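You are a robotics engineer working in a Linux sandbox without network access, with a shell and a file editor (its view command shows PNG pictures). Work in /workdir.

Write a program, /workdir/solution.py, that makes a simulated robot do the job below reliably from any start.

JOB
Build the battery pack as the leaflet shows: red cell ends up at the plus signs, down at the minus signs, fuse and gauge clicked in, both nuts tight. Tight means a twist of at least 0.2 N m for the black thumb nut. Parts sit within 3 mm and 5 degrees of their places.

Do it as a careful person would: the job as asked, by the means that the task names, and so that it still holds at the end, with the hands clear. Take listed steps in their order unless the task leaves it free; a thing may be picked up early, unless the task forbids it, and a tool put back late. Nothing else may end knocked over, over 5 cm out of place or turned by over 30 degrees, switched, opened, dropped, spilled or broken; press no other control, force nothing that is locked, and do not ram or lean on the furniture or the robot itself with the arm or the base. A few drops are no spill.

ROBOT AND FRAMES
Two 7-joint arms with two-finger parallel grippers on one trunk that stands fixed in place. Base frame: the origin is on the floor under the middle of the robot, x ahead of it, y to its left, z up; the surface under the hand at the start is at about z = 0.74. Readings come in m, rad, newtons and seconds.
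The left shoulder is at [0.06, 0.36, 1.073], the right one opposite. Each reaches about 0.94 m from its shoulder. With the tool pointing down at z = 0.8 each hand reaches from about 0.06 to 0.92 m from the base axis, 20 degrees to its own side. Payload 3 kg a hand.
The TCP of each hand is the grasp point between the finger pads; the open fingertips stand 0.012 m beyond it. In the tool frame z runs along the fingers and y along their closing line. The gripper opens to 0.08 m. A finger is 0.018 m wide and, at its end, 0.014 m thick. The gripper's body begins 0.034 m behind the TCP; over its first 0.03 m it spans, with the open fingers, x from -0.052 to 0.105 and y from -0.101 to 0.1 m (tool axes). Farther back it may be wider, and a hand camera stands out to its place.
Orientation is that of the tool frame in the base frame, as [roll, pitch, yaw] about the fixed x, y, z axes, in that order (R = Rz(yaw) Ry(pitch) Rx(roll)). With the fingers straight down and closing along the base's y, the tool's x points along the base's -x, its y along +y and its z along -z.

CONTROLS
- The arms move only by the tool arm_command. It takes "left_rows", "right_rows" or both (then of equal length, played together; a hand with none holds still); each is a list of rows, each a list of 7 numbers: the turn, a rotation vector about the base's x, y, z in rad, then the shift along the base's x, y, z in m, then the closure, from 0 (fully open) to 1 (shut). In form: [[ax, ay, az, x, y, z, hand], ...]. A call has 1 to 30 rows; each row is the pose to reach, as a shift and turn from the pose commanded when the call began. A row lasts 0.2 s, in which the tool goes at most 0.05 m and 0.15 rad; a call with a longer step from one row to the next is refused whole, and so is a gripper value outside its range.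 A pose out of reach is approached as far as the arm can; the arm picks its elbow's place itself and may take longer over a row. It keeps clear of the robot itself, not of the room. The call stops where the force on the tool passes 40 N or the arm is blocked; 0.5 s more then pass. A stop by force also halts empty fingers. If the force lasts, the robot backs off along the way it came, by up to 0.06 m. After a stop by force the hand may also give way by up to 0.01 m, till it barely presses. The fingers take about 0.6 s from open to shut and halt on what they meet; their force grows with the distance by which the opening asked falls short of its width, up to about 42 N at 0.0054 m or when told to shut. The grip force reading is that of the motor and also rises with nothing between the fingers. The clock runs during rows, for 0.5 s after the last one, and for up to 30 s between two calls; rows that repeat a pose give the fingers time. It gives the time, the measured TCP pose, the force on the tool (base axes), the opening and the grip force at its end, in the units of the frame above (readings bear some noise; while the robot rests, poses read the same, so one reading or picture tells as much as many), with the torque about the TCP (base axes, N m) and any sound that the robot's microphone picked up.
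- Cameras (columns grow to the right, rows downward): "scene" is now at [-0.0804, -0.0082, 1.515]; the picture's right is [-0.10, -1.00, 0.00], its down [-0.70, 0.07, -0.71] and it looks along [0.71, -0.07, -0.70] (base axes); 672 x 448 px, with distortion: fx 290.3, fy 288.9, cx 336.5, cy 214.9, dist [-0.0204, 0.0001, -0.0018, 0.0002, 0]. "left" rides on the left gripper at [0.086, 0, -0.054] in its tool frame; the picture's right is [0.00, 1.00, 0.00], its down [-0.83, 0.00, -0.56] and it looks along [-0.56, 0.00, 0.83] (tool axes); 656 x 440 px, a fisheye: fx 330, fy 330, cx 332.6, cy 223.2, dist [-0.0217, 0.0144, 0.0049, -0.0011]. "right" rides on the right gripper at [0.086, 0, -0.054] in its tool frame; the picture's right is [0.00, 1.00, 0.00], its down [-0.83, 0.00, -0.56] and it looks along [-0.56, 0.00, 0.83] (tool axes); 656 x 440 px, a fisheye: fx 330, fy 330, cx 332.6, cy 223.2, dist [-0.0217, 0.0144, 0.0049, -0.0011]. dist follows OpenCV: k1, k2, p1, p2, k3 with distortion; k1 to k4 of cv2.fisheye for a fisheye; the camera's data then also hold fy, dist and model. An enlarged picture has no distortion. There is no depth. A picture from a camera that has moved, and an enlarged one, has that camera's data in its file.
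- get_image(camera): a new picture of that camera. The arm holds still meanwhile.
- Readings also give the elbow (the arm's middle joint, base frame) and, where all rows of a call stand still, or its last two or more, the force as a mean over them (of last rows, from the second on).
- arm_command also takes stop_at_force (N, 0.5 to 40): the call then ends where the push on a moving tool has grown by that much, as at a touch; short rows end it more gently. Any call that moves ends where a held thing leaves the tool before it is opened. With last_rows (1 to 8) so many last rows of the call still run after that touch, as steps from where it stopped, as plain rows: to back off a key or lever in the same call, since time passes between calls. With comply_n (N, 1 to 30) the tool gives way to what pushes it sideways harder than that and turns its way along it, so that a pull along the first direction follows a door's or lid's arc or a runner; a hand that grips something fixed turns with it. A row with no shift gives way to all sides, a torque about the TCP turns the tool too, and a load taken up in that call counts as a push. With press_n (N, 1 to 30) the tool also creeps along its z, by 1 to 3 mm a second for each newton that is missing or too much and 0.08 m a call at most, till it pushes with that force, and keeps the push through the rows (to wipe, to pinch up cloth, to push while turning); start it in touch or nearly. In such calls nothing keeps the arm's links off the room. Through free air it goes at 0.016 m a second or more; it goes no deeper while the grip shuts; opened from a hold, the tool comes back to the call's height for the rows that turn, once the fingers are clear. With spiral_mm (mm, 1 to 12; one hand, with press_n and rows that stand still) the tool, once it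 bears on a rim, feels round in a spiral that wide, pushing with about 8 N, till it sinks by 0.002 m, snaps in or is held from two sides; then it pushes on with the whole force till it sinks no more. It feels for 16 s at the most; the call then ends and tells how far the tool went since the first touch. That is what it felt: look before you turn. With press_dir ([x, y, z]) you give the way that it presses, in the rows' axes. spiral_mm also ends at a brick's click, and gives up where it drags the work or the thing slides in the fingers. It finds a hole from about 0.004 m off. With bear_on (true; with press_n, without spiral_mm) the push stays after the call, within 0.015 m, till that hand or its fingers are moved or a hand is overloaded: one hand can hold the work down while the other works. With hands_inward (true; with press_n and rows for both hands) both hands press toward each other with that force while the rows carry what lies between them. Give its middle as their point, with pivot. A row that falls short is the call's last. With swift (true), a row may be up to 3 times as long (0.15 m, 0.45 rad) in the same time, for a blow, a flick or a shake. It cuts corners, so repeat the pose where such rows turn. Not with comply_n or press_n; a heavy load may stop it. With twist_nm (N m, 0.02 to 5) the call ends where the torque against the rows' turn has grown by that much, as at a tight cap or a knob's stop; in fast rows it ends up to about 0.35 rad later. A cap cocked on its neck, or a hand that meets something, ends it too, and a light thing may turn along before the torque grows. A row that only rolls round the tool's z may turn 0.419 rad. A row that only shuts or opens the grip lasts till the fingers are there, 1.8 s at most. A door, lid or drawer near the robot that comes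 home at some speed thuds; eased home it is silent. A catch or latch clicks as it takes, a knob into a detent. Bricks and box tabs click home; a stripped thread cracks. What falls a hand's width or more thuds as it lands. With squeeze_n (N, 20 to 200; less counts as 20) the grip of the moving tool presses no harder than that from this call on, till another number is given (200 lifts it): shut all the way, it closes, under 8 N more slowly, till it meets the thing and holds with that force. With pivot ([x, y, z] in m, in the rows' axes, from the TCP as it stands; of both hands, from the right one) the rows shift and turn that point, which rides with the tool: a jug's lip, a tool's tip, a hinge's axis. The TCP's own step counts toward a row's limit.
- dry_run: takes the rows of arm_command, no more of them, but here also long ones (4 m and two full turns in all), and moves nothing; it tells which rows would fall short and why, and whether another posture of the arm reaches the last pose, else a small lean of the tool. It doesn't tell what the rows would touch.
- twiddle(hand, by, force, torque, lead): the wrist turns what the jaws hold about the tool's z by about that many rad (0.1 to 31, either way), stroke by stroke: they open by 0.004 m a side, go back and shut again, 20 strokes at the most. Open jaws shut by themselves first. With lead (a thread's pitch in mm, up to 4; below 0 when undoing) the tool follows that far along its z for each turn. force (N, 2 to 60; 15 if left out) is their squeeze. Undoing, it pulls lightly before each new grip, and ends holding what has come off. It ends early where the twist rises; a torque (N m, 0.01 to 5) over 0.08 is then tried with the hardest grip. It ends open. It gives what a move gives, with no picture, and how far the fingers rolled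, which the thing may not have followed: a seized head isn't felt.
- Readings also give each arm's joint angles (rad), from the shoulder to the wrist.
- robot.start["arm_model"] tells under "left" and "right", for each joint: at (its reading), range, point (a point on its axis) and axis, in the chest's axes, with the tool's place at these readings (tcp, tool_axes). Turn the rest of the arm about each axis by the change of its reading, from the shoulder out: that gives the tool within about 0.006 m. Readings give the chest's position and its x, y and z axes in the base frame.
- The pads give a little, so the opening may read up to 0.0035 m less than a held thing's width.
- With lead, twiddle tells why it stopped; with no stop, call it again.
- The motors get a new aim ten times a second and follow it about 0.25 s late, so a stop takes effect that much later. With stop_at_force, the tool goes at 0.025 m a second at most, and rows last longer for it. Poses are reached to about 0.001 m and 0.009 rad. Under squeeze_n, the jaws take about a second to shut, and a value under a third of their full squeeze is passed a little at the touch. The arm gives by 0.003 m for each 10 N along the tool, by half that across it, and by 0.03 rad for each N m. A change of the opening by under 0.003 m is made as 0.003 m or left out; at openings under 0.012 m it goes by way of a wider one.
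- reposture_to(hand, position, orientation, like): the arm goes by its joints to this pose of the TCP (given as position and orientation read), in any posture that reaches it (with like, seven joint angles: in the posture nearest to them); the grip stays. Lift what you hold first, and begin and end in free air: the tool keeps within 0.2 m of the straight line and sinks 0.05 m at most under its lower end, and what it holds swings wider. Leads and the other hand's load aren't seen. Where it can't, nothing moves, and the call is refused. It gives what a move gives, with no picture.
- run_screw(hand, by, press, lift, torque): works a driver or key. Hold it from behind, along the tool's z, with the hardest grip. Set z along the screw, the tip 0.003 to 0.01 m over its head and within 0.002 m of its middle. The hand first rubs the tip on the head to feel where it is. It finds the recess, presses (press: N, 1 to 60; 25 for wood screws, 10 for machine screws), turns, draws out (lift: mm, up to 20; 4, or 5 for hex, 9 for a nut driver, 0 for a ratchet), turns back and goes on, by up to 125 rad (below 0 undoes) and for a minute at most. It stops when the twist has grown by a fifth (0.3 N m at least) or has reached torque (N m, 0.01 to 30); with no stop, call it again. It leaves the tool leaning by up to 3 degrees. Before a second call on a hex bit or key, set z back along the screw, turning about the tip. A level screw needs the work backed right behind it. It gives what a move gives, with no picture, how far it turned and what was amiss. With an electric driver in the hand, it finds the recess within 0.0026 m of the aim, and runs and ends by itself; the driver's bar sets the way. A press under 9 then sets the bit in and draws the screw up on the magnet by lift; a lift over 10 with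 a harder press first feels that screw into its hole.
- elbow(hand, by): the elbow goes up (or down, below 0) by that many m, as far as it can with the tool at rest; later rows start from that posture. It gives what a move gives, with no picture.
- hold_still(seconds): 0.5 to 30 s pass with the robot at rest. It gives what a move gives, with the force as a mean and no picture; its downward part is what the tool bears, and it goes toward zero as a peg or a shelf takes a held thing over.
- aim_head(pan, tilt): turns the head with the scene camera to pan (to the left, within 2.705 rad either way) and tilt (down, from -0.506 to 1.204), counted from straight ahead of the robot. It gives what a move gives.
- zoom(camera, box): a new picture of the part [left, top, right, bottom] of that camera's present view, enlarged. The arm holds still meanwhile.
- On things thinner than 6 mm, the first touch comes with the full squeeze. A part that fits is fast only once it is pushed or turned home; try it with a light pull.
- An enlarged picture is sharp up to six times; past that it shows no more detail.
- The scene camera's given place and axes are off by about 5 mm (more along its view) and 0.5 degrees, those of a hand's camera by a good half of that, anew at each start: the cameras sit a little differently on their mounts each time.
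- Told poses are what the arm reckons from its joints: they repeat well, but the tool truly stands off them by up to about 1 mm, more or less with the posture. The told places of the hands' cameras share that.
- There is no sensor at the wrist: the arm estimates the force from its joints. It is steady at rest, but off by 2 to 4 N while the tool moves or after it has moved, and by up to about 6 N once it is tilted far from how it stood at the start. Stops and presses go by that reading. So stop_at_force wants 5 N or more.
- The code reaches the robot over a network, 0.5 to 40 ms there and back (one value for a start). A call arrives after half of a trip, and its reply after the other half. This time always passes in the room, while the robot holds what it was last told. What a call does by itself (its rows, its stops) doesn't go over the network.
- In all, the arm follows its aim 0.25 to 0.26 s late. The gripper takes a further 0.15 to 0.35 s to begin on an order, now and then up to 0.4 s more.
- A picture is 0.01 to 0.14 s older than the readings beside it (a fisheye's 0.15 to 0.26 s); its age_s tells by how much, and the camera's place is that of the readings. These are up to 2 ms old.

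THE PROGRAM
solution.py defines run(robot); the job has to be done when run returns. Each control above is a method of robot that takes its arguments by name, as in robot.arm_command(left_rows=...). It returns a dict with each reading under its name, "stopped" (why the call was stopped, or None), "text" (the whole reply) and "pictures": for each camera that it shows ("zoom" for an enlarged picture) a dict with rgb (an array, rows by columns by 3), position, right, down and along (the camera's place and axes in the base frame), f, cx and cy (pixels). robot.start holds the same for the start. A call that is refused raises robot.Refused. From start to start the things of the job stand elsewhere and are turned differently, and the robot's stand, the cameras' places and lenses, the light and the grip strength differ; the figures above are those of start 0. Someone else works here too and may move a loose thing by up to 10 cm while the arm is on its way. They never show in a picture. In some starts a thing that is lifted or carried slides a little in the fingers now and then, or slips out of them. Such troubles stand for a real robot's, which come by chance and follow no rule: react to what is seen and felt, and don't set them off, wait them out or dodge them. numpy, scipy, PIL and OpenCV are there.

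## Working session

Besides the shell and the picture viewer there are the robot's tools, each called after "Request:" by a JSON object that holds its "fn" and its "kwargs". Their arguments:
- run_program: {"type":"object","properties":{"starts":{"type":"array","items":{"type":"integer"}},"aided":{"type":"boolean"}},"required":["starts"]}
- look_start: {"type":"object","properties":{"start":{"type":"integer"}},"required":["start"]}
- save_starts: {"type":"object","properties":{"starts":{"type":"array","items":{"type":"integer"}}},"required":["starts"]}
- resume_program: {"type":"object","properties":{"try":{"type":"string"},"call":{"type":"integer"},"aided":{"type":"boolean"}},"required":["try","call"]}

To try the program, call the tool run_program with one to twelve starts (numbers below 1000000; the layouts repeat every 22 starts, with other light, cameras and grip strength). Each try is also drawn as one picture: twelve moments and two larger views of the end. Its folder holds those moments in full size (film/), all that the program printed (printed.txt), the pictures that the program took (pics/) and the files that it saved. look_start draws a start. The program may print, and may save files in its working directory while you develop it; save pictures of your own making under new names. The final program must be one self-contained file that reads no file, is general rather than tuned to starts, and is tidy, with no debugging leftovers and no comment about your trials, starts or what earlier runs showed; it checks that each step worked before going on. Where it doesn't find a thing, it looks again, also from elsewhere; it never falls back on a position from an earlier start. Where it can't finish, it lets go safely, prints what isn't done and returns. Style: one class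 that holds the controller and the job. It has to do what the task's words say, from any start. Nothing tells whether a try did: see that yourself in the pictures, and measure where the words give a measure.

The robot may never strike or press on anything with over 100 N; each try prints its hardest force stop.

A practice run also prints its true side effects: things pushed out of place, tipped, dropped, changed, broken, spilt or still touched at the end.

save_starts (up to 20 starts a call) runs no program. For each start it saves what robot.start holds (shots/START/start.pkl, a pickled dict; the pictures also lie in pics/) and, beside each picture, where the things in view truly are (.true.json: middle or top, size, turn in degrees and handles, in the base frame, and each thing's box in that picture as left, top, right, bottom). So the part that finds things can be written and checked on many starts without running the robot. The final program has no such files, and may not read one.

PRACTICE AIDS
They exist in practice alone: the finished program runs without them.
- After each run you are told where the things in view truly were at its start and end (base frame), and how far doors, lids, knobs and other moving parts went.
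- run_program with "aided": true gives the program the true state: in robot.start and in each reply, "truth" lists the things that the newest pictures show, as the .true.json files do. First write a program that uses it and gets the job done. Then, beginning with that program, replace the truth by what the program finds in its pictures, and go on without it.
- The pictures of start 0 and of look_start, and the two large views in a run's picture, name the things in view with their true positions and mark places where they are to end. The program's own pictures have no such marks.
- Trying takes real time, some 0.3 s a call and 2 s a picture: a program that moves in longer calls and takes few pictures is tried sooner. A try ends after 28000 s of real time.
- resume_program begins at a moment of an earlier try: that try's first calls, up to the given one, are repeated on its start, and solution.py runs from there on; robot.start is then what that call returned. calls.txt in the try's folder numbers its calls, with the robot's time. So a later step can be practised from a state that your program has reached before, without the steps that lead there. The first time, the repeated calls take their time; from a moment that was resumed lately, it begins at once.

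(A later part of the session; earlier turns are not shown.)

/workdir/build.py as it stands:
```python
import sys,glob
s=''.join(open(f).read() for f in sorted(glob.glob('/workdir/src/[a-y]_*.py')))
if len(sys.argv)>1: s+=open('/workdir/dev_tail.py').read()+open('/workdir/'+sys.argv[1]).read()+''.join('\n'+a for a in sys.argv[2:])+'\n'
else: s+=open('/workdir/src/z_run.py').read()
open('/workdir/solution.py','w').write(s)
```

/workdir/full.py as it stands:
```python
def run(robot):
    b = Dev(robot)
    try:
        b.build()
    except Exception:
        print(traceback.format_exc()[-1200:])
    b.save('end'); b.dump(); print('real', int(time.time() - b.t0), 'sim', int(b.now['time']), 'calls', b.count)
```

```bash
cd /workdir && cat src/e_survey.py
```

```text
    # ------------------------------------------------------------ finding the kit

    def spot(self, x, y, z=0.0):
        """A frame at this place, given in mm in the holder's frame."""
        return self.holder @ pose(np.multiply((x, y, z), MM))

    def lay_out(self):
        """Sets the things that stay in place by the holder's place, and maps their heights."""
        self.scenery = [(self.models["rails"], self.holder), (self.models["stand"], self.spot(*FUSE_STAND))]
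        self.scenery += [(self.models["foam"], self.spot(*at)) for at in FOAMS]
        self.floor = np.full(self.CELLS, self.holder[2, 3] - 8 * MM, np.float32)
        self.raise_relief(self.floor, self.models["mat"], self.holder)
        self.ground = self.floor.copy()
        self.ground[:, :max(0, int((self.holder[1, 3] - WALL - self.CORNER[1]) / MM))] = 2
        for model, place in self.scenery + [self.leaflet]:
            self.raise_relief(self.ground, model, place)

    def the(self, kind):
        for part in self.parts:
            if part["kind"] == kind:
                return part
        raise RuntimeError(f"the {kind} is lost")

    def item(self, part):
        return self.models[part["kind"]], part["place"]

    def find_holder(self):
        self.ground = np.full(self.CELLS, MAT_TOP + 0.12, np.float32)
        model = self.models["holder"]
        for hand, x, y in (("right", 0.75, -0.05), ("left", 0.75, 0.15), ("right", 0.75, -0.3), ("right", 0.55, 0)):
            self.travel(hand, pose((x - 0.19, y, 1.05), DOWN), 0.08)
            view = self.snap(hand, np.array([x, y, MAT_TOP]), 0.3)
            grid = np.mgrid[x - 0.18:x + 0.18:0.003, y - 0.24:y + 0.24:0.003, MAT_TOP:1].reshape(3, -1).T
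            scores, places = self.search(model, pose(), view, grid, [-90], 2 * MM)
            place, share = self.fit(model, places[scores.argmax()], [view], spread=(8, 8, 5, 0.5, 0.5, 5), reach=6)
            if share > 0.55:
                self.holder, self.parts = place, [dict(kind="holder", place=place, built=True, failed=[])]
                self.leaflet = (shape([(np.vstack([oblong(600, 200, 0, (0, 250)), oblong(600, 150, 320, (0, 275))]),
                                        ANY, None)], spacing=50), shifted(place, -8 * MM * Z))
                return self.lay_out()
        raise RuntimeError("the holder was not found")

    def calibrate(self, hand):
        """Finds how the hand's camera truly sits, from pictures of the holder all round."""
        model, centre, seen = self.models["holder"], pose(0.05 * Z), []
        for sight in [(1, 0, -0.8), (0.3, 1, -1), (0, 0, -1), (0.3, -1, -1)][::-self.SIDES[hand]]:
            view = self.look_from(hand, self.spot(0, 0, 45)[:3, 3], 0.1, 0.24, sight)
            if view:
                place, _ = self.fit(model, self.holder, [view], spread=(8, 8, 8, 1, 1, 2), reach=6)
                place, share = self.fit(model, place, [view], spread=(4, 4, 4, 1, 1, 1), reach=4)
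                if share > 0.6:
                    seen.append((view["told"], inverse(view["pose"]) @ place @ centre))
        if len(seen) < 2:
            raise RuntimeError(f"the {hand} camera does not show the holder")
        square = shifted(spun(-90), (*self.holder[:2, 3], MAT_TOP))

        def misses(values):
            back, skew = inverse(nudged(square, values[:6]) @ centre), nudged(pose(), values[6:])
            errors = [back @ told @ skew @ found for told, found in seen]
            return np.concatenate([np.append(error[:3, 3] / (0.3 * MM), turn_of(error) / (0.1 * DEG)) for error in errors]
                                  + [values / spreads((10, 10, 0.5, 0.05, 0.05, 0.1, 2.5, 2.5, 2.5, 0.3, 0.3, 0.3))])

        values = least_squares(misses, np.zeros(12), loss="soft_l1", f_scale=2, x_scale=MM).x
        self.holder, self.skew[hand] = nudged(square, values[:6]), nudged(pose(), values[6:])
        self.the("holder")["place"] = self.holder
        self.lay_out()

    def find_leaflet(self, views):
        """Finds the card that stands behind the mat, so that the hands can keep off it."""
        model, best = self.models["leaflet"], 0.5
        spots = carry(self.holder, np.mgrid[-150:150:4, 140:260:4, -6:-5].reshape(3, -1).T * MM)
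        for view in views:
            scores, places = self.search(model, spun(-90), view, spots, np.arange(-14, 15, 2), 3 * MM)
            place, share = self.fit(model, places[scores.argmax()], views, spread=(8, 8, 1, 1, 1, 3), reach=6)
            if share > best:
                best, self.leaflet = share, (model, place)
        self.lay_out()

    def colour_at(self, view, points):
        pixel = self.pixels(view, points).reshape(-1, 1, 2).astype(np.float32)
        return cv2.remap(view["log"], pixel, None, cv2.INTER_LINEAR, borderValue=(np.nan,) * 3).reshape(-1, 3)

    def tinted(self, view, colour):
        """The picture's pixels that have a colour (mix, least value, share), judged against the mat's."""
        colours = self.colour_at(view, carry(self.holder, np.mgrid[-370:370:6, -180:130:6, 0:1].reshape(3, -1).T * MM))
        colours = colours[np.isfinite(colours[:, 0])]
        if len(colours) > 1000 or view["hand"] not in self.mat_colour:
            self.mat_colour[view["hand"]] = np.median(colours, 0)
        return np.float32((view["log"] - self.mat_colour[view["hand"]]) @ np.float32(colour[0]) > colour[1])

    def footprint(self, view, items):
        """The picture's pixels that these (model, place) cover."""
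        mask = np.zeros(view["log"].shape[:2], np.uint8)
        for model, place in items:
            for corners in model["corners"]:
                points = carry(place, corners)
                if carry(inverse(view["pose"]), points)[:, 2].min() > 0.01:
                    cv2.fillConvexPoly(mask, cv2.convexHull(self.pixels(view, points).round().astype(np.int32)), 1)
        return mask

    def around(self, point, but=None, reach=0.17):
        """The (model, place) of the things near a point."""
        items = self.scenery + [self.item(part) for part in self.parts if part is not but]
        return [item for item in items if np.linalg.norm(item[1][:2, 3] - point[:2]) < reach]

    def field(self, view, step):
        """A grid of points on the mat and the table below a camera."""
        eye = view["pose"][:3, 3]
        grid = np.mgrid[eye[0] - 0.4:eye[0] + 0.4:step, eye[1] - 0.4:eye[1] + 0.4:step, 0:1].reshape(3, -1).T
        grid[:, 2] = self.height(self.floor, grid)
        return grid[(carry(inverse(self.holder), grid)[:, 1] > -0.23) & (self.height(self.ground, grid) < MAT_TOP + 0.03)]

    def guesses(self, kind, view, but=None):
        """Places at which a picture may show a part of this kind."""
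        model, facts, guesses = self.models[kind], self.kinds[kind], []
        known = [self.item(part) for part in self.parts if part is not but]
        colour = facts["colours"][0]
        fixed = [self.leaflet] + self.scenery * (kind != "cell")
        mask = self.tinted(view, colour) * (1 - self.footprint(view, view["screens"] + known + fixed))
        step = 4 * MM if facts["radius"] > 0.05 else 2 * MM
        eye, grid = view["pose"][:3, 3], self.field(view, step)
        for rest in facts["rests"]:
            if kind == "cell":
                guesses += [self.spot(*at, 32.5) @ rest for at in FOAMS]
            extent = carry(rest, model["extent"])
            spots, width = grid - extent[:, 2].min() * Z, np.ptp(extent, axis=0)[:2].min()
            dense = cv2.blur(mask, (int(width * view["f"] / (eye[2] - MAT_TOP)) + 1,) * 2)
            pixel = self.pixels(view, spots + carry(rest, facts["middle"])[2] * Z)
            spots = spots[ndimage.map_coordinates(dense, pixel.T[::-1], order=0) > colour[2]]
            if not len(spots):
                continue
            arc = 360 / facts["turns"] if abs(rest[2, 2]) > 0.5 else 360
            yaws = [0] if arc < 20 else np.arange(0, arc, min(12, 1.5 * step / facts["radius"] / DEG))
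            scores, places = self.search(model, rest, view, spots, yaws, 0.6 * step, known)
            for _ in range(facts["count"] + 2):
                if scores.max() < 0.25:
                    break
                place = places[scores.argmax()]
                guesses.append(place)
                if kind in ("hood", "board"):
                    guesses.append(place @ spun(180))
                scores[np.linalg.norm(spots - place[:3, 3], axis=1) < 0.6 * width] = 0
        return [guess for guess in guesses if abs(self.pixels(view, guess[:3, 3]) / mask.shape[::-1] - 0.5).max() < 0.55]

    def stain(self, kind, view, but=None):
        """The pixels of a part's colour that no known thing of a like colour accounts for."""
        facts = self.kinds[kind]
        alike = [(model, place) for model, place in self.around(view["pose"][:3, 3], but, 0.6) + [self.leaflet]
                 if any(model is self.models[name] for name in facts["like"])]
        known = cv2.dilate(self.footprint(view, view["screens"] + alike), np.ones((7, 7)))
        return self.tinted(view, facts["colours"][0]) * (1 - known)

    def blot(self, kind, view):
        """The place over which a picture shows most of a part's stain; None if there is too little."""
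        facts, spots = self.kinds[kind], self.field(view, 3 * MM)
        spots[:, 2] = self.height(self.relief()[5], spots) + 0.008
        width = girth(self.models[kind]["extent"] / MM) * view["f"] / (view["pose"][2, 3] - MAT_TOP)
        dense = cv2.blur(self.stain(kind, view), (int(width) + 1,) * 2)
        shares = ndimage.map_coordinates(dense, self.pixels(view, spots).T[::-1], order=0)
        return pose(spots[(shares + 2 * spots[:, 2]).argmax()] - facts["middle"]) if shares.max(initial=0) > 0.4 else None

    def tumbles(self, kind, point, views, but=None):
        """Places near a point at which these pictures may show a part that has fallen and lies any way round."""
        facts, heights, random = self.kinds[kind], self.relief([but])[0], np.random.default_rng(0)
        points = facts["skin"][random.permutation(len(facts["skin"]))[:60]] - facts["middle"]
        stains = []
        for view in views:
            pixel = view["f"] * MM / np.linalg.norm(point - view["pose"][:3, 3])
            stain = self.stain(kind, view, but)
            stains.append(sum(cv2.GaussianBlur(stain, (0, 0), blur * pixel) for blur in (1.5, 5)) / 2)
        reach = facts["radius"] + 0.02
        places = pose(point + random.uniform(-reach, reach, (6000, 3)), Rotation.random(6000, random).as_matrix())
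        places[::2, :3, :3] = (spun(random.uniform(0, 360, 3000)) @ FACES[random.integers(6, size=3000)])[:, :3, :3]
        for scatter in (1, 0.6, 0.4, 0.25, 0.15, 0.1):
            places[:, 2, 3] -= self.gap(heights, places, points) * np.where(scatter > 0.5, 1, 0.5)
            world = carry(places, 0.85 * points)
            scores = np.mean([ndimage.map_coordinates(stain, self.pixels(view, world).T[::-1], order=0)
                              for stain, view in zip(stains, views)], (0, 1)) - 2 * places[:, 2, 3]
            best = places[np.argsort(-scores)[:60]]
            places = np.repeat(best, 30, 0)
            places = pose(places[:, :3, 3] + random.normal(0, scatter * reach / 5, (1800, 3)),
                          turn(random.normal(0, scatter * 0.3, (1800, 3))) @ places[:, :3, :3])
            places[::30] = best
        halves = [pose(), *pose(axes=turn(np.pi * np.eye(3)))]
        return [place @ half @ pose(-facts["middle"]) for place in best[[0, 20]] for half in halves]

    def settled(self, kind, place):
        """The place of a part that seems to lie flat on the mat or the table, set exactly so."""
        facts, corners = self.kinds[kind], self.models[kind]["extent"]
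        floor = self.height(self.ground, carry(place, facts["skin"])).max()
        if kind == "cell" and abs(place[2, 2]) < 0.99:
            place = place @ spun(np.arctan2(place[2, 1], place[2, 0]) / DEG)
        up = np.round(place[2, :3])
        level = nudged(place, np.append(0 * X, np.cross(place[:3, :3] @ unit(up), Z)), pose(self.middle(kind, place)))
        level = shifted(level, (floor - carry(level, corners)[:, 2].min()) * Z)
        return level if abs(carry(level, corners) - carry(place, corners))[:, 2].max() < 2.5 * MM else place

    def examine(self, kind, place, views, but=None, reach=4, coloured=True, freely=False):
        """Fits a part that is at rest to the pictures; returns its place and how well it matches."""
        model, facts = self.models[kind], self.kinds[kind]
        others = self.around(place[:3, 3], but)
        rise, tilt = (3, 6) if freely or facts["radius"] > 0.05 or len(views) > 1 else (0.05, 0.05)
        yaw = 0.01 if kind == "cell" and abs(place[2, 2]) > 0.9 else 8
        place, share = self.fit(model, place, views, others, (6, 6, rise, tilt, tilt, yaw), reach,
                                finest=0.6 if kind == "nut" else 0.3)
        top = carry(place, model["extent"])[:, 2].max()
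        taller = [(other, where) for other, where in others if carry(where, other["extent"])[:, 2].max() > top]
        inside = [self.footprint(view, [(model, place)]) * (1 - self.footprint(view, taller + view["screens"]))
                  for view in views]
        fill = min(sum((self.tinted(view, colour) * mask).sum() for view, mask in zip(views, inside)) / colour[2]
                   for colour in facts["colours"]) / (1 + sum(mask.sum() for mask in inside))
        seen = max(self.outline(model, place, view, others)["seen"] for view in views)
        if seen < 0.3 or kind == "cell" and not self.right_way_round(place, views[0]):
            return place, 0.0
        return place, share * min(1, fill if coloured else 1) * min(1, 0.5 + 0.7 * seen)

    def right_way_round(self, place, view):
        """Whether the end of a cell that faces the camera is red just if it should be."""
        end = np.sign(carry(inverse(place), view["pose"][:3, 3])[2])
        colours = self.colour_at(view, carry(place, circle(11.4, 32.2 * end) * MM))
        return abs(place[2, 2]) < 0.9 or (np.median(colours @ MIXES[RED]) > 0.25) == (end > 0)

    def clashes(self, kind, place, but=None):
        """Whether a part at this place would lie inside another thing."""
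        points = carry(place, np.vstack([self.kinds[kind]["skin"], self.kinds[kind]["middle"]]))
        for model, where in self.around(place[:3, 3], but):
            local = carry(inverse(where), points)
            if model is not self.models["foam"] and any(
                    ((local @ planes[:, :3].T + planes[:, 3]).max(1) < -3 * MM).any() for planes in model["planes"]):
                return True
        return any(part["kind"] == kind and np.linalg.norm(part["place"][:3, 3] - place[:3, 3]) < 0.015
                   for part in self.parts if part is not but)

    def missing(self):
        return [kind for kind, facts in self.kinds.items()
                if sum(part["kind"] == kind for part in self.parts) < facts["count"]]

    def middle(self, kind, place):
        return carry(place, self.kinds[kind]["middle"])

    def look(self, point, radius, distance, sight):
        """A picture of a point by the hand on its side, or else by the other."""
        for hand in sorted(self.SIDES, key=lambda hand: -self.SIDES[hand] * point[1]):
            view = None if self.held[hand] else self.look_from(hand, point, radius, distance, sight)
            if view:
                return view
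        return None

    def study(self, kind, place, but=None):
        """Looks closely from two sides; returns how the part lies there and how well that matches."""
        facts, middle = self.kinds[kind], self.middle(kind, place)
        views = [self.look(middle, facts["radius"] + 0.02, 0.2, (0.45, side, -1)) for side in (0.55, -0.55)]
        views = [view for view in views if view]
        if not views:
            return place, 0.0
        guesses = [place] + [guess for view in views for guess in self.guesses(kind, view, but)]
        best = max((self.examine(kind, guess, views, but) for guess in guesses), key=lambda finding: finding[1])
        if best[1] < 0.55:
            fallen = [self.examine(kind, guess, views, but, 6) for guess in self.tumbles(kind, middle, views, but)]
            best = max([best] + [(where, 0.9 * match) for where, match in fallen], key=lambda finding: finding[1])
        if kind == "gauge":
            body = best[0] @ pose(6.5 * MM * Z)
            guesses = [nudged(best[0], np.append(0 * X, X * roll * DEG), body) @ half
                       for roll in (0, 90, 180, 270) for half in spun([0, 180])]
            best = max([best] + [self.examine(kind, guess, views, but, 2) for guess in guesses],
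                       key=lambda finding: finding[1])
        return best

    def scan(self, views):
        """Adds the missing parts that these pictures show; small and doubtful ones get a closer look."""
        findings = {kind: [] for kind in self.missing()}
        for kind, found in findings.items():
            for view in sorted(views, key=lambda view: -self.tinted(view, self.kinds[kind]["colours"][0]).sum()):
                if kind in self.missing():
                    reach = 6 if self.kinds[kind]["radius"] > 0.05 else 3
                    found += [self.examine(kind, guess, [view], reach=reach) for guess in self.guesses(kind, view)]
                    found.sort(key=lambda finding: -finding[1])
                    self.admit(kind, found, 0.8)
            self.admit(kind, found, 0.57)
        for kind, found in findings.items():
            tried = []
            for place, match in found:
                middle = self.middle(kind, place)
                if match > 0.2 and len(tried) < 3 and kind in self.missing() and not self.clashes(kind, place) \
                        and all(np.linalg.norm(middle - other) > 0.02 for other in tried):
                    tried.append(middle)
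                    self.admit(kind, [self.study(kind, place)], 0.45, studied=True)

    def admit(self, kind, findings, least, studied=False):
        for place, match in findings if studied or kind not in ("fuse", "gauge") else []:
            if match > least and kind in self.missing() and not self.clashes(kind, place):
                self.parts.append(dict(kind=kind, place=self.settled(kind, place), built=False, failed=[]))

    def survey(self):
        self.find_holder()
        views = []
        for hand, columns in (("right", (120, 380)), ("left", (-100, -310))):
            self.calibrate(hand)
            for column, y in ((0, 80), (1, 80), (1, -95), (0, -95)):
                views.append(self.look_from(hand, self.spot(columns[column], y, 10)[:3, 3], 0.18, 0.32, (0.3, 0, -1)))
        self.find_leaflet([view for view in views[::4] if view])
        self.scan([view for view in views if view])
        self.seek(self.holder[:3, 3])

    def seek(self, point):
        """Looks for what is missing from ever other places, beginning over this point."""
        stations = [self.spot(x, y)[:3, 3] for x in range(-420, 500, 180) for y in (110, -30, -170)]
        stations.sort(key=lambda station: np.linalg.norm(station - point))
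        looks = [(point, (0.3, side, -1)) for side in (0, 0.6, -0.6)]
        for point, sight in looks + [(station, (0.1, side, -1)) for side in (0, 0.5) for station in stations]:
            view = self.missing() and self.look(point, 0.15, 0.28, sight)
            if view:
                self.scan([view])
                for kind in self.missing():
                    place = self.blot(kind, view)
                    if place is not None:
                        self.admit(kind, [self.study(kind, place)], 0.45, studied=True)
```

```bash
cd /workdir && cat src/g_handle.py src/h_plug.py
```

```text
    # ------------------------------------------------------------ taking and placing

    def lower(self, hand, goal, step=2.5 * MM, force=7):
        """Moves gently to a pose unless something is touched; returns how far above it the tool is then."""
        self.glide(hand, goal, step, stop_at_force=force)
        return self.tool(hand)[2, 3] - goal[2, 3]

    def press(self, hand, force, rows=3, **options):
        self.play(hand, [self.aim[hand]] * rows, press_n=force, press_dir=[0, 0, -1], **options)
        self.aim[hand] = shifted(self.aim[hand], -0.3 * MM * force * Z)

    def rise(self, hand, height):
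        self.glide(hand, shifted(self.aim[hand], height * Z), 0.015, rest=2)
        self.settle(hand)

    def apart(self, kind, one, other):
        """How far two places of a part are from each other, in m and degrees, its symmetry aside."""
        turned = one @ self.kinds[kind]["spins"]
        angle = np.linalg.norm(turn_of(turned[:, :3, :3] @ other[:3, :3].T), axis=1).min()
        if kind in ("cell", "nut"):
            angle = np.arccos(np.clip(one[:3, 2] @ other[:3, 2], -1, 1))
        return np.linalg.norm(self.middle(kind, one) - self.middle(kind, other)), angle / DEG

    def forget(self, part):
        """Strikes out a part that is not where it was thought to be, and looks for it."""
        self.parts = [other for other in self.parts if other is not part]
        self.seek(self.middle(part["kind"], part["place"]) * [1, 1, 0] + MAT_TOP * Z)

    def take(self, hop):
        """Looks at the part from just above and grips it; returns whether it is in the hand."""
        part, hand = hop["part"], hop["hand"]
        kind, opening = part["kind"], hop["width"] + PLAY
        grip = inverse(part["place"]) @ hop["take"]
        height = max(0.035, 0.014 - self.gap(self.relief()[5], hop["take"], self.finger_points(opening)))
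        self.travel(hand, shifted(hop["take"], height * Z), opening)
        view = self.snap(hand, self.middle(kind, part["place"]), self.kinds[kind]["radius"] + 0.012)
        place, match = self.examine(kind, part["place"], [view], part, coloured=False)
        if match < 0.7:
            looser = self.examine(kind, part["place"], [view], part, coloured=False, freely=True)
            place, match = looser if looser[1] > match + 0.15 else (place, match)
        if match < 0.4:
            self.forget(part)
            return False
        moved, turned = self.apart(kind, place, part["place"])
        part["place"] = place
        if moved > 5 * MM or turned > 6:
            return False
        tool = place @ grip
        self.glide(hand, shifted(tool, height * Z))
        feel = 1.5 * MM * (kind == "fuse" and abs(place[2, 2]) < 0.5)
        self.lower(hand, shifted(tool, 4 * MM * Z), 4 * MM)
        short = self.lower(hand, shifted(tool, -feel * Z), MM, 5)
        if short < 3.5 * MM + feel:
            if feel:
                self.glide(hand, shifted(self.tool(hand), 0.7 * MM * Z))
            offset = inverse(tool) @ self.tool(hand)
            self.set_jaws(hand, 0)
            least = max(2 * MM, hop["width"] * (0.4 if hop["rough"] else 1) - 4.5 * MM)
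            if least < self.opening(hand) < hop["width"] + 2 * MM:
                self.held[hand] = (part, grip @ pose(offset[:3, 3] * [1, 0, 1], turn(turn_of(offset) * Y)))
                return True
            self.set_jaws(hand, opening)
        part["failed"].append(hop["take"])
        self.rise(hand, height)
        return False

    def check_grip(self, hand, view, rough):
        """Measures how the held part sits between the fingers."""
        part, grip = self.held[hand]
        model, tool = self.models[part["kind"]], view["tool"]
        others, expected = self.around(tool[:3, 3], part), tool @ inverse(grip)
        spread = (4, 2, 4, 10, 10, 15) if rough else (3, 1, 3, 1, 5, 1)
        best = (None, 0.0)
        for pitch, slide, aside in product((0, 12, -12, 25, -25), (0, -2, 2, 5, 10), (0, 2.5, -2.5)):
            if best[1] < (0.5 if pitch else 0.7) and not (pitch and aside):
                guess = nudged(expected, spreads((aside, 0, slide, 0, pitch, 0)), tool)
                place, share = self.fit(model, guess, [view], others, spread, 3, tool)
                change = inverse(place) @ expected
                share -= 0.3 * np.linalg.norm(turn_of(change)) + 15 * np.linalg.norm(change[:3, 3]) * (not rough)
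                best = max(best, (place, share), key=lambda found: found[1])
        if best[1] < 0.3 or self.opening(hand) < 2 * MM:
            raise RuntimeError(f"the {part['kind']} is not held as it should be")
        self.held[hand] = (part, inverse(best[0]) @ tool)

    def hover(self, hand, place, aside=0.0, rough=False):
        """Takes the held part to just above all that stands round a place, and checks the grip there.

        Returns a picture of both, and the height."""
        part, grip = self.held[hand]
        facts, relief = self.kinds[part["kind"]], self.relief([part])
        height = max(0.0, -self.gap(relief[14], place, facts["skin"])) + 0.009
        over = shifted(place, height * Z - aside * self.holder[:3, 1])
        self.travel(hand, over @ grip)
        middle = (self.middle(part["kind"], over) + place[:3, 3]) / 2
        view = self.snap(hand, middle, facts["radius"] + 0.02 + height / 3)
        self.check_grip(hand, view, rough)
        return view, height

    def drift(self, hand, view, support, near):
        """The small motion that takes a support (model, place) to where the picture shows it."""
        part, grip = self.held[hand]
        others = [item for item in self.around(near, part) if item[0] is not support[0]]
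        others.append((self.models[part["kind"]], view["tool"] @ inverse(grip)))
        place, share = self.fit(*support, [view], others, (1.5, 1.5, 1, 0.2, 0.2, 0.4), 3, pose(near))
        return place @ inverse(support[1]) if share > 0.35 else pose()

    def let_go(self, hand, opening):
        if self.held[hand]:
            part, grip = self.held[hand]
            part["place"], self.held[hand] = self.tool(hand) @ inverse(grip), None
        self.set_jaws(hand, opening)

    def set_down(self, hand, place, rough):
        """Lowers the held part until it touches the mat at a place."""
        view, height = self.hover(hand, place, rough=rough)
        tool = shifted(view["tool"], -height * Z) if rough else place @ self.held[hand][1]
        self.glide(hand, shifted(tool, height * Z), 0.02, rest=1)
        self.lower(hand, shifted(tool, -4 * MM * Z), 1.5 * MM, 5)

    def rub_in(self, hand, holder):
        """Presses on the holder with shut fingertips and circles, so that it drops between its corner stops."""
        cost, tools = (values[list(self.SIDES).index(hand), 0]
                       for values in self.taking(holder, self.kinds["holder"]["touch"], self.relief()))
        if not np.isfinite(cost.min()):
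            raise RuntimeError(f"the {hand} hand can't press on the holder")
        self.rise(hand, 0.045)
        self.travel(hand, shifted(tools[cost.argmin()], 0.07 * Z))
        self.set_jaws(hand, 0)
        self.glide(hand, shifted(tools[cost.argmin()], 0.01 * Z), stop_at_force=7)
        self.lower(hand, shifted(tools[cost.argmin()], -0.01 * Z), 1.5 * MM, 5)
        radii = np.interp(np.arange(30), (0, 12, 20, 29), (1, 3, 3, 0)) * MM
        self.play(hand, shifted(self.aim[hand], radii[:, None] * spun(np.arange(30) * 45)[:, :3, 0]),
                  press_n=7, press_dir=[0, 0, -1])
        self.rise(hand, 0.01)

    def park(self, hand):
        """Sets the held part down on a free spot of the mat, as it hangs in the fingers, and lets go."""
        part, grip = self.held[hand]
        relief, hanging = self.relief([part]), inverse(self.holder) @ self.tool(hand) @ inverse(grip)
        rests = spun(np.arange(0, 360, 360 / min(12, self.kinds[part["kind"]]["turns"]))) @ pose(axes=hanging[:3, :3])
        tools = self.clearings(part["kind"], rests, relief) @ grip
        tools = np.concatenate([shifted(tools, lift * MM * Z) for lift in (3, 8, 16)])
        cost = (self.strain(hand, shifted(tools, 0.04 * Z)) + self.strain(hand, tools) + 300 * tools[:, 2, 3]
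                + self.crowding(relief, tools, np.full(len(tools), self.opening(hand) + PLAY)))
        if not np.isfinite(cost).any():
            raise RuntimeError(f"there is no room to set the {part['kind']} down")
        self.travel(hand, shifted(tools[cost.argmin()], 0.03 * Z))
        self.lower(hand, shifted(tools[cost.argmin()], -0.02 * Z), 2 * MM, 5)
        self.let_go(hand, self.opening(hand) + PLAY)

    def put(self, hand, place, support):
        """Lowers the held part to a place on or in its support (model, place), feeling for it if need be."""
        kind = self.held[hand][0]["kind"]
        for _ in range(4):
            view, height = self.hover(hand, place, 0.055 * (self.kinds[kind]["radius"] > 0.05))
            tool = self.drift(hand, view, support, place[:3, 3]) @ place @ self.held[hand][1]
            self.glide(hand, shifted(tool, height * Z), 0.02, rest=1)
            self.settle(hand)
            for _ in range(3):
                if self.lower(hand, tool, 1.2 * MM if kind == "gauge" else 2.5 * MM) < 2 * MM:
                    return
                before = self.tool(hand)
                self.press(hand, 8, spiral_mm=3)
                if self.tool(hand)[2, 3] < tool[2, 3] + 2 * MM:
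                    return
                if before[2, 3] - self.tool(hand)[2, 3] < 3 * MM:
                    break
                tool[:2, 3] = self.tool(hand)[:2, 3]
        raise RuntimeError(f"the {kind} does not go in")

    # ------------------------------------------------------------ plugging in

    def distance(self, hand, tools):
        """How near a hand comes to the other one at each of these poses."""
        other = self.OTHER[hand]
        points = np.vstack([self.finger_points(0.08), self.finger_points(0.0), self.palm_skin])[::3]
        tree = cKDTree(carry(self.tool(other), points))
        return tree.query(carry(tools, points), distance_upper_bound=0.2)[0].min(1)

    def insight(self, model, place, view, others):
        """How firmly a view fixes a model's shifts (by mm) and turns (by degrees), as an information matrix."""
        line = self.outline(model, place, view, others)
        slopes = np.stack([((self.pixels(view, carry(nudged(place, change), line["point"])) - line["pixel"])
                            * line["normal"]).sum(1) for change in np.diag(spreads(np.ones(6)))], 1)
        return slopes.T @ (slopes * line["weight"][:, None])

    def watch(self, hand, seat):
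        """Brings the free hand to where its camera adds most to the view of the hand that holds a plug."""
        other, (part, grip), view = self.OTHER[hand], self.held[hand], self.snap(hand, seat[:3, 3], 0.03)
        model, place, relief = self.models[part["kind"]], view["tool"] @ inverse(grip), self.relief([part])
        others = self.around(seat[:3, 3], part, 0.25)
        known = self.insight(model, place, view, others) + np.diag([1, 1, 1, 0.1, 0.1, 0.1])
        tips = np.array([[1, 0, 0, 0, -0.12, 0], [0, 1, 0, 0.12, 0, 0], [0, 0, 0, 0, 0, 0.12]])
        options = []
        for distance in (0.2, 0.27, 0.35):
            tools, costs = self.viewpoints(other, seat[:3, 3], distance, relief, 48)
            tools, costs = tools[np.isfinite(costs)], costs[np.isfinite(costs)]
            for tool, cost, gap in zip(tools, costs, self.distance(other, tools)):
                if gap > 0.05:
                    eye = dict(view, pose=self.eye(other, tool), f=2000, centre=np.zeros(2))
                    eye["centre"] = 328 - self.pixels(eye, seat[:3, 3])
                    doubt = np.linalg.inv(known + self.insight(model, place, eye, others))
                    slots = self.outline(self.models["socket"], seat, eye, others + [(model, place)])
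                    options.append((0.15 * cost + 0.5 * np.log(np.trace(tips @ doubt @ tips.T)) - slots["seen"], tool))
        for _, tool in sorted(options, key=lambda option: option[0])[:20]:
            poses = self.route(other, tool, relief, 0.08)
            if poses and self.distance(other, np.array(poses)).min() > 0.04:
                self.closure[other] = 0.0
                self.follow(other, poses)
                return True
        return False

    def line_up(self, hand, base, socket, hands):
        """Measures the held plug and the thing it goes into with these hands' cameras.

        Returns the tool's pose at which the plug is home."""
        part, grip = self.held[hand]
        model, tool, about = self.models[part["kind"]], self.tool(hand), pose((base["place"] @ socket)[:3, 3])
        views = [self.snap(eye, about[:3, 3] + 6 * MM * Z, 0.028) for eye in hands]
        plug = tool @ inverse(grip)

        def scene(values):
            sights = []
            for view in views:
                error = nudged(pose(), values[12:] * (view["hand"] != hand), about)
                below = (self.models[base["kind"]], error @ nudged(base["place"], values[:6], about))
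                above = (model, error @ nudged(plug, values[6:12]))
                fingers = [(screen, error @ where) for screen, where in views[0]["screens"]]
                sights += [(*below, view, [above, self.item(self.the("holder"))] + fingers), (*above, view, [below] + fingers)]
            return sights

        spread = spreads((1, 1, 1, 0.5, 0.5, 0.5, 1.5, 1.5, 1.5, 3, 3, 3, 1.5, 1.5, 1.5, 0.2, 0.2, 0.2))
        sight, best = unit(plug[:3, 3] - views[0]["pose"][:3, 3]), (0.0, np.zeros(18))
        for pitch, slide in product((0, 10, -10), (0, 3, -3, 6, -6)) if len(views) > 1 else [(0, 0)]:
            if best[0] < 0.75:
                guess = nudged(shifted(plug, slide * MM * sight), pitch * DEG * np.append(0 * Y, Y), tool)
                start = np.pad(np.append((guess - plug)[:3, 3], turn_of(guess @ inverse(plug))), 6)
                values, share = self.adjust(scene, spread, np.array([3, 2, 1.4, 1, 0.6, 0.4, 0.4]) * MM, start)
                shares = [self.fit(model, place, [view], others, [0.05] * 6, 0.4)[1]
                          for _, place, view, others in scene(values)[1::2]]
                best = max(best, (np.mean(shares) * (share > 0.4) - 10 * np.linalg.norm(values[6:9]), values),
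                           key=lambda fit: fit[0])
        self.held[hand] = (part, inverse(nudged(plug, best[1][6:12])) @ tool)
        base["place"] = nudged(base["place"], best[1][:6], about)
        return base["place"] @ socket @ self.held[hand][1]

    def feed(self, hand, home, start, firmly):
        """Steps the tool straight down toward home; firmly, until the plug snaps in. Returns whether it is in.

        The board rocks if the push strays toward its front, so the arm's sideways give is made good at each step."""
        give = 0.15 * MM * (Z + home[:3, 2] * home[2, 2]) * [1, 1, 0]
        unloaded, trim = self.force(hand)[2], (self.aim[hand] - home)[:3, 3] * [1, 1, 0]
        height, load, off, free = start, 0.0, self.tool(hand)[:3, 3] - home[:3, 3], start
        while load < (24 if firmly else 4) and height > (-22 if firmly else -0.5) * MM:
            trim += 0.5 * (0.4 * MM * self.holder[:3, 1] * (firmly and load > 3) - off) * [1, 1, 0]
            if self.play(hand, [shifted(home, trim + height * Z - give * max(0, load - 2))] * 2) or self.now.get("heard"):
                break
            load, off = self.force(hand)[2] - unloaded, self.tool(hand)[:3, 3] - home[:3, 3]
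            height -= (0.8 if load < 5 else 1.3) * MM
            free = off[2] if load < 5.5 else free
            if load > 14 and free - off[2] < 0.5 * MM:
                break
        return "snap" in str(self.now.get("heard")) if firmly else self.tool(hand)[2, 3] < home[2, 3] + 1.5 * MM

    def plug(self, hand, base, socket):
        """Puts the held plug into the board or the stand, at the place socket in that thing's frame."""
        kind, firmly = self.held[hand][0]["kind"], base["kind"] == "board"
        clear = (10 if firmly else 7) * MM
        self.hover(hand, base["place"] @ socket)
        self.glide(hand, shifted(self.line_up(hand, base, socket, [hand]), (clear + 4 * MM) * Z), 0.01, rest=2)
        hands = [hand] + [self.OTHER[hand]] * self.watch(hand, base["place"] @ socket)
        for _ in range(4):
            for _ in range(2):
                home = self.line_up(hand, base, socket, hands)
                self.glide(hand, shifted(home, clear * Z), 5 * MM, rest=2)
                self.settle(hand)
            if self.feed(hand, home, clear - 0.8 * MM, firmly):
                return
            self.glide(hand, shifted(home, clear * Z), 2 * MM, rest=2)
        raise RuntimeError(f"the {kind} does not go into the {base['kind']}")

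    # ------------------------------------------------------------ screwing on

    def screw_on(self, hand, place, opening):
        """Sets the held nut on its post and turns it about that, stroke by stroke, until it is tight."""
        arc = np.linspace(0, STROKE, 17)
        view, height = self.hover(hand, place @ spun(STROKE / 2))
        place = self.drift(hand, view, self.item(self.the("holder")), place[:3, 3]) @ place
        tools = place @ spun(STROKE / 2 - arc) @ self.held[hand][1]
        self.glide(hand, shifted(tools[0], height * Z), 0.02, rest=1)
        self.settle(hand)
        if self.lower(hand, shifted(tools[0], -4 * MM * Z), MM, 5) < 1.5 * MM:
            raise RuntimeError("the nut has missed its post")
        tools = shifted(tools, (self.tool(hand)[2, 3] - tools[0, 2, 3] - 0.8 * MM) * Z)
        turned, tight = 0.0, 0
        for stroke in range(34):
            poses = shifted(tools, -np.outer(np.minimum((turned + arc) / 360, THREAD - 1), MM * Z))
            stop = self.play(hand, poses[1:], twist_nm=0.3 if stroke < 26 else 0.23)
            reached = np.linalg.norm(poses - self.tool(hand), axis=(1, 2)).argmin()
            turned += arc[reached]
            self.let_go(hand, opening)
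            tight = tight + 1 if "torque" in str(stop) and arc[reached] < 40 and turned > 360 * (THREAD - 1) else 0
            if tight == 3:
                return
            self.play(hand, poses[reached::-1])
            self.set_jaws(hand, 0)
            if self.opening(hand) < 0.02:
                break
        self.set_jaws(hand, opening)
        raise RuntimeError("the nut does not get tight")
```

```bash
cd /workdir && cat src/i_job.py src/z_run.py; cat st.py; cat t13.py; cat ed.py
```

```text
    # ------------------------------------------------------------ the job

    def steps(self, base):
        """The leaflet's steps as (name, kind, seats), for a holder that stands at base."""
        return [(name, kind, [(self.holder if kind == "holder" else base) @ pose(np.append(at, SEATS[kind]) * MM) @ stand
                              for at in places]) for name, kind, places, stand in STEPS]

    def loose(self, kind, seat):
        """The parts that are yet to be fitted; of the cells, those that stand the wrong way up come last."""
        parts = [part for part in self.parts if part["kind"] == kind and not part["built"]]
        return [part for part in parts if kind != "cell" or part["place"][2, 2] * seat[2, 2] > -0.5] or parts

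    def vacant(self, kind, seats):
        return [seat for seat in seats if not any(
            part["built"] and part["kind"] == kind and np.linalg.norm(part["place"][:2, 3] - seat[:2, 3]) < 0.008
            for part in self.parts)]

    def goals(self, kind, seats):
        """The places over these seats at which a part may be let go, with their costs."""
        lifts = np.array(self.kinds[kind].get("lifts", [0])) * MM
        return (np.array([shifted(seat, lift * Z) for seat in seats for lift in lifts]),
                np.tile(lifts - lifts[0], len(seats)) / 0.01)

    def next_hop(self, kind, seats):
        """The best hop that brings a loose part of this kind nearer to one of the seats, or clears its way."""
        parts = self.loose(kind, seats[0])
        for planner in (lambda part: self.plan(part, *self.goals(kind, seats)),
                        lambda part: self.askew(kind, part["place"]) > 10 and self.turn_over(part),
                        self.unblock, self.turn_over):
            hops = list(filter(None, map(planner, parts)))
            if hops:
                return min(hops, key=lambda hop: hop["cost"])
        return None

    def move_aside(self, part, aside=lambda places: np.ones(len(places), bool)):
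        """The best hop of a part to a free place, among those that aside allows."""
        seats = [seat for _, kind, seats in self.steps(self.holder) if kind == part["kind"] for seat in seats]
        return self.plan(part, *self.goals(part["kind"], seats), aside)

    def access(self, part, without=(), extra=()):
        """The least cost of taking a part in any way, and the tool's pose for that."""
        facts, relief = self.kinds[part["kind"]], self.relief([part, *without], extra)
        ways = [facts[name] for name in ("grips", "rough") if name in facts]
        if self.askew(part["kind"], part["place"]) > 10:
            ways.append(self.grabs(part))
        options = [self.taking(part, grips, relief) for grips in ways]
        return min(((cost.min(), tools.reshape(-1, 4, 4)[cost.argmin()]) for cost, tools in options),
                   key=lambda option: option[0])

    def unblock(self, part):
        """A hop that takes a neighbour out of the way of the hand that is to take this part; None if none does."""
        empty = sum(other["built"] for other in self.parts) == 1
        others = [other for other in self.parts
                  if other is not part and (not other["built"] or empty and other["kind"] == "holder")]
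        for other in sorted(others, key=lambda other: np.linalg.norm((other["place"] - part["place"])[:2, 3]))[:4]:
            cost, tool = self.access(part, [other])
            if cost < min(self.access(part)[0] - 1, 100):
                hand = cKDTree(carry(tool, np.vstack([self.finger_points(0.04), self.palm_skin])))
                points = self.kinds[other["kind"]]["skin"]
                hop = self.move_aside(other, lambda places: hand.query(carry(places, points))[0].min(1) > 0.035)
                if hop:
                    return hop
        return None

    def make_room(self):
        """Moves the parts that the growing pack would put out of reach, while the holder can still give way."""
        kinds, pack = [], []
        for _, kind, seats in self.steps(self.holder):
            for _ in range(6):
                gone = [part for part in self.parts if part["kind"] in kinds]
                shut_in = [part for part in self.loose(kind, seats[0]) if kind not in ("holder", "cell")
                           and self.access(part, gone, pack)[0] > min(self.access(part)[0] + HOP, 100)]
                hop = shut_in and (self.move_aside(shut_in[0]) or self.unblock(shut_in[0]))
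                if not hop:
                    break
                self.perform(hop)
            kinds.append(kind)
            pack += [(self.models[kind], seat) for seat in seats]

    def deliver(self, hop):
        """Brings the held part to the hop's place, by the means that suit it."""
        hand, place, kind, holder = hop["hand"], hop["place"], hop["part"]["kind"], self.the("holder")
        if hop["purpose"] == "stage":
            self.set_down(hand, place, hop["rough"])
        elif kind == "holder":
            self.set_down(hand, place, False)
            self.let_go(hand, hop["width"] + PLAY)
            self.rub_in(hand, holder)
        elif hop["purpose"] == "nest" and kind == "fuse":
            stand = dict(kind="stand", place=self.spot(*FUSE_STAND))
            self.plug(hand, stand, inverse(stand["place"]) @ place)
        elif hop["purpose"] == "nest":
            self.put(hand, place, min(self.scenery, key=lambda item: np.linalg.norm((item[1] - place)[:2, 3])))
        elif kind == "nut":
            self.screw_on(hand, place, hop["width"] + PLAY)
        elif kind in SOCKETS:
            self.plug(hand, self.the("board"), inverse(holder["place"] @ pose(SEATS["board"] * MM * Z)) @ place)
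        elif kind == "link":
            self.put(hand, place, (self.models["frame"], holder["place"] @ pose(SEATS["frame"] * MM * Z)))
        else:
            self.put(hand, place, self.item(holder))

    def resting(self, hop, seats):
        """Where a part should come to rest when it is let go at the end of a hop."""
        kind, place = hop["part"]["kind"], hop["place"]
        if hop["purpose"] == "goal":
            seat = min(seats, key=lambda seat: np.linalg.norm((seat - place)[:2, 3]))
            return pose(seat[:3, 3], place[:3, :3])
        return self.spot(*FUSE_STAND) if hop["purpose"] == "nest" and kind == "fuse" else place

    def locate(self, part, place, views):
        """Fits a part that has just been let go near this place; returns where it is and how well that matches."""
        kind, loosely = part["kind"], len(views) > 1
        spread = (2, 2, 3 if loosely else 0.4, 2 + 3 * loosely, 2 + 3 * loosely, 4)
        guesses = [place] + [part["place"]] * loosely
        if kind == "nut":
            guesses = [guess @ turned for guess in guesses for turned in spun([0, 10, 20])]
        others = self.around(place[:3, 3], part)
        return max((self.fit(self.models[kind], guess, views, others, spread, finest=0.6 if kind == "nut" else 0.3)
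                    for guess in guesses), key=lambda finding: finding[1])

    def review(self, hop, seats, delivered):
        """Looks at how the part has come to lie; it counts as built only if it is seen in its seat."""
        part, kind = hop["part"], hop["part"]["kind"]
        arrived = delivered or kind not in (*SOCKETS, "nut") and np.linalg.norm((part["place"] - hop["place"])[:2, 3]) < 0.01
        place = self.resting(hop, seats) if arrived else part["place"]
        middle, radius = self.middle(kind, place), self.kinds[kind]["radius"] + 0.012
        found, match = self.locate(part, place, [self.snap(hop["hand"], middle, radius)])
        if match < 0.45 or not self.sits(kind, found, place):
            views = [self.look(middle, radius, 0.2, (0.45, side, -1)) for side in (0.55, -0.55)]
            found, match = self.locate(part, place, list(filter(None, views))) if any(views) else (found, match)
        if match < 0.4:
            self.forget(part)
        else:
            part["built"] = arrived and hop["purpose"] == "goal" and self.sits(kind, found, place)
            part["place"] = found if arrived and hop["purpose"] == "goal" else self.settled(kind, found)

    def sits(self, kind, place, seat):
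        moved, turned = self.apart(kind, place, seat)
        return moved < 1.6 * MM and turned < 0.7 if kind == "holder" else moved < 2.5 * MM and turned < 4

    def perform(self, hop, seats=()):
        """Carries out a hop. After a mishap the part is set down, or looked for, and left for a new try."""
        hand, taken, delivered = hop["hand"], False, False
        try:
            taken = self.take(hop)
            if taken:
                hop["part"]["built"] = False
                self.deliver(hop)
                self.let_go(hand, hop["width"] + PLAY)
                delivered = True
        except RuntimeError as mishap:
            print(mishap)
            hop["part"]["failed"].append(hop["take"])
            if self.held[hand]:
                self.hold_on(hand)
        if taken:
            self.retire(self.OTHER[hand])
            self.rise(hand, 0.045)
            self.review(hop, seats, delivered)

    def hold_on(self, hand):
        """Empties a hand after a mishap: what it still holds is set down on the mat."""
        try:
            self.play(hand, [self.aim[hand]] * 4)
            if self.opening(hand) > 2 * MM:
                self.park(hand)
        except RuntimeError:
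            self.play(hand, [self.aim[hand]] * 4)
            if self.opening(hand) > 2 * MM:
                raise
        self.let_go(hand, self.opening(hand) + 0.03 * bool(self.held[hand]))

    def carry_out(self, step):
        """Fills the seats of one of the leaflet's steps."""
        name, kind, seats = self.steps(self.the("holder")["place"])[step]
        for _ in range(12 + 4 * len(seats)):
            if not self.vacant(kind, seats):
                return
            hop = self.next_hop(kind, self.vacant(kind, seats))
            if hop is None:
                raise RuntimeError(f"there is no way to fit the {name}")
            self.perform(hop, seats)
        if self.vacant(kind, seats):
            raise RuntimeError(f"too many tries at the {name}")

    def build(self):
        """Does the whole job, and tells what is left undone if it can't."""
        step = 0
        try:
            self.survey()
            self.make_room()
            for step in range(len(STEPS)):
                self.carry_out(step)
            print("The pack is built.")
        except (RuntimeError, self.robot.Refused) as trouble:
            print(f"Stopped: {trouble}. Not done: {', '.join(name for name, *_ in STEPS[step:])}.")
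        for hand in self.SIDES:
            try:
                if self.held[hand]:
                    self.hold_on(hand)
                self.retire(hand)
            except (RuntimeError, self.robot.Refused) as trouble:
                print(f"The {hand} hand could not be cleared: {trouble}.")


def run(robot):
    PackBuilder(robot).build()
exec(open('off.py').read())
def load(run,n=None):
    import glob,re
    ns=sorted(int(re.findall(r'state(\d+)',f)[0]) for f in glob.glob(f'runs/{run}/state*.pkl'))
    n=ns[-1] if n is None else ns[0] if n==0 else n
    S=pickle.load(open(f'runs/{run}/state{n}.pkl','rb'));b.__dict__.update(S);b.lay_out();return n
def lean(t): return int(round(np.linalg.norm(swing_and_yaw(t)[0])/DEG))
def loc(p):
    q=inverse(b.holder)@p;return f"{(q[:3,3]*1e3).round(1)} tilt {np.degrees(np.arccos(min(1,abs(q[2,2])))):.1f} yaw {np.degrees(np.arctan2(q[1,0],q[0,0])):.1f}"
def show():
    for p in b.parts:
        if not p['built']: print(p['kind'],loc(p['place']))
def why(part,name='grips',without=()):
    g=b.kinds[part['kind']][name];rel=b.relief([part,*without]);T=(part['place']@b.kinds[part['kind']]['spins'][:,None]@g['frames']).reshape(-1,4,4);W=np.tile(g['widths'],b.kinds[part['kind']]['turns'])+PLAY
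    k=T[:,2,2]<-.55;T,W=T[k],W[k]
    for h in b.SIDES:
        s=np.maximum(b.strain(h,T),b.strain(h,shifted(T,.05*Z)));ok=np.isfinite(s)
        f=b.gap(rel[1],T[ok],b.finger_points(W[ok]))*1e3;p=b.gap(rel[5],T[ok],b.palm_skin)*1e3
        o=np.argsort(-np.minimum(f,p))[:8]
        print(h,name,'reach',ok.sum(),'of',len(T),[f"L{lean(T[ok][i])} s{s[ok][i]:.1f} f{f[i]:.1f} p{p[i]:.1f}" for i in o])
def run(robot):
    b = Dev(robot, '/workdir/runs/038_start10/state231.pkl'); h = 'right'
    np.set_printoptions(precision=2)
    def tell(): print(np.array(b.now[h + '_joint angles']), np.array(b.now[h + '_elbow']), b.tool(h)[:3, 3], round(b.swivel(h) / DEG), round(b.now['time'], 1))
    tell()
    poses = b.route(h, b.home(h), b.relief(), 0.08); print(len(poses))
    for k in range(0, len(poses), 2):
        s = b.play(h, poses[k:k + 2]); tell()
        if s or b.now[h + '_elbow'][1] < -0.52: print(s); break
    print(b.call('elbow', hand=h, by=0.1)['text'][:300]); tell()
    print(robot.start.get('arm_model', {}).get('right'))
def sub(f,a,b,n=1):
    f=f if '/' in f or '.' in f else __import__('glob').glob(f'/workdir/src/{f}_*.py')[0]
    s=open(f).read(); assert a in s,(f,a); open(f,'w').write(s.replace(a,b,n))
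def cut(f,a,z,b):
    """replace from a up to (not including) z"""
    f=f if '/' in f or '.' in f else __import__('glob').glob(f'/workdir/src/{f}_*.py')[0]
    s=open(f).read(); i=s.index(a); j=s.index(z,i+1) if z else len(s); open(f,'w').write(s[:i]+b+s[j:])
```

```bash
cd /workdir && export OMP_NUM_THREADS=1 && cp -r src bak/src_040 && python build.py full.py && python -m py_compile solution.py
```

```text
(no output)
```

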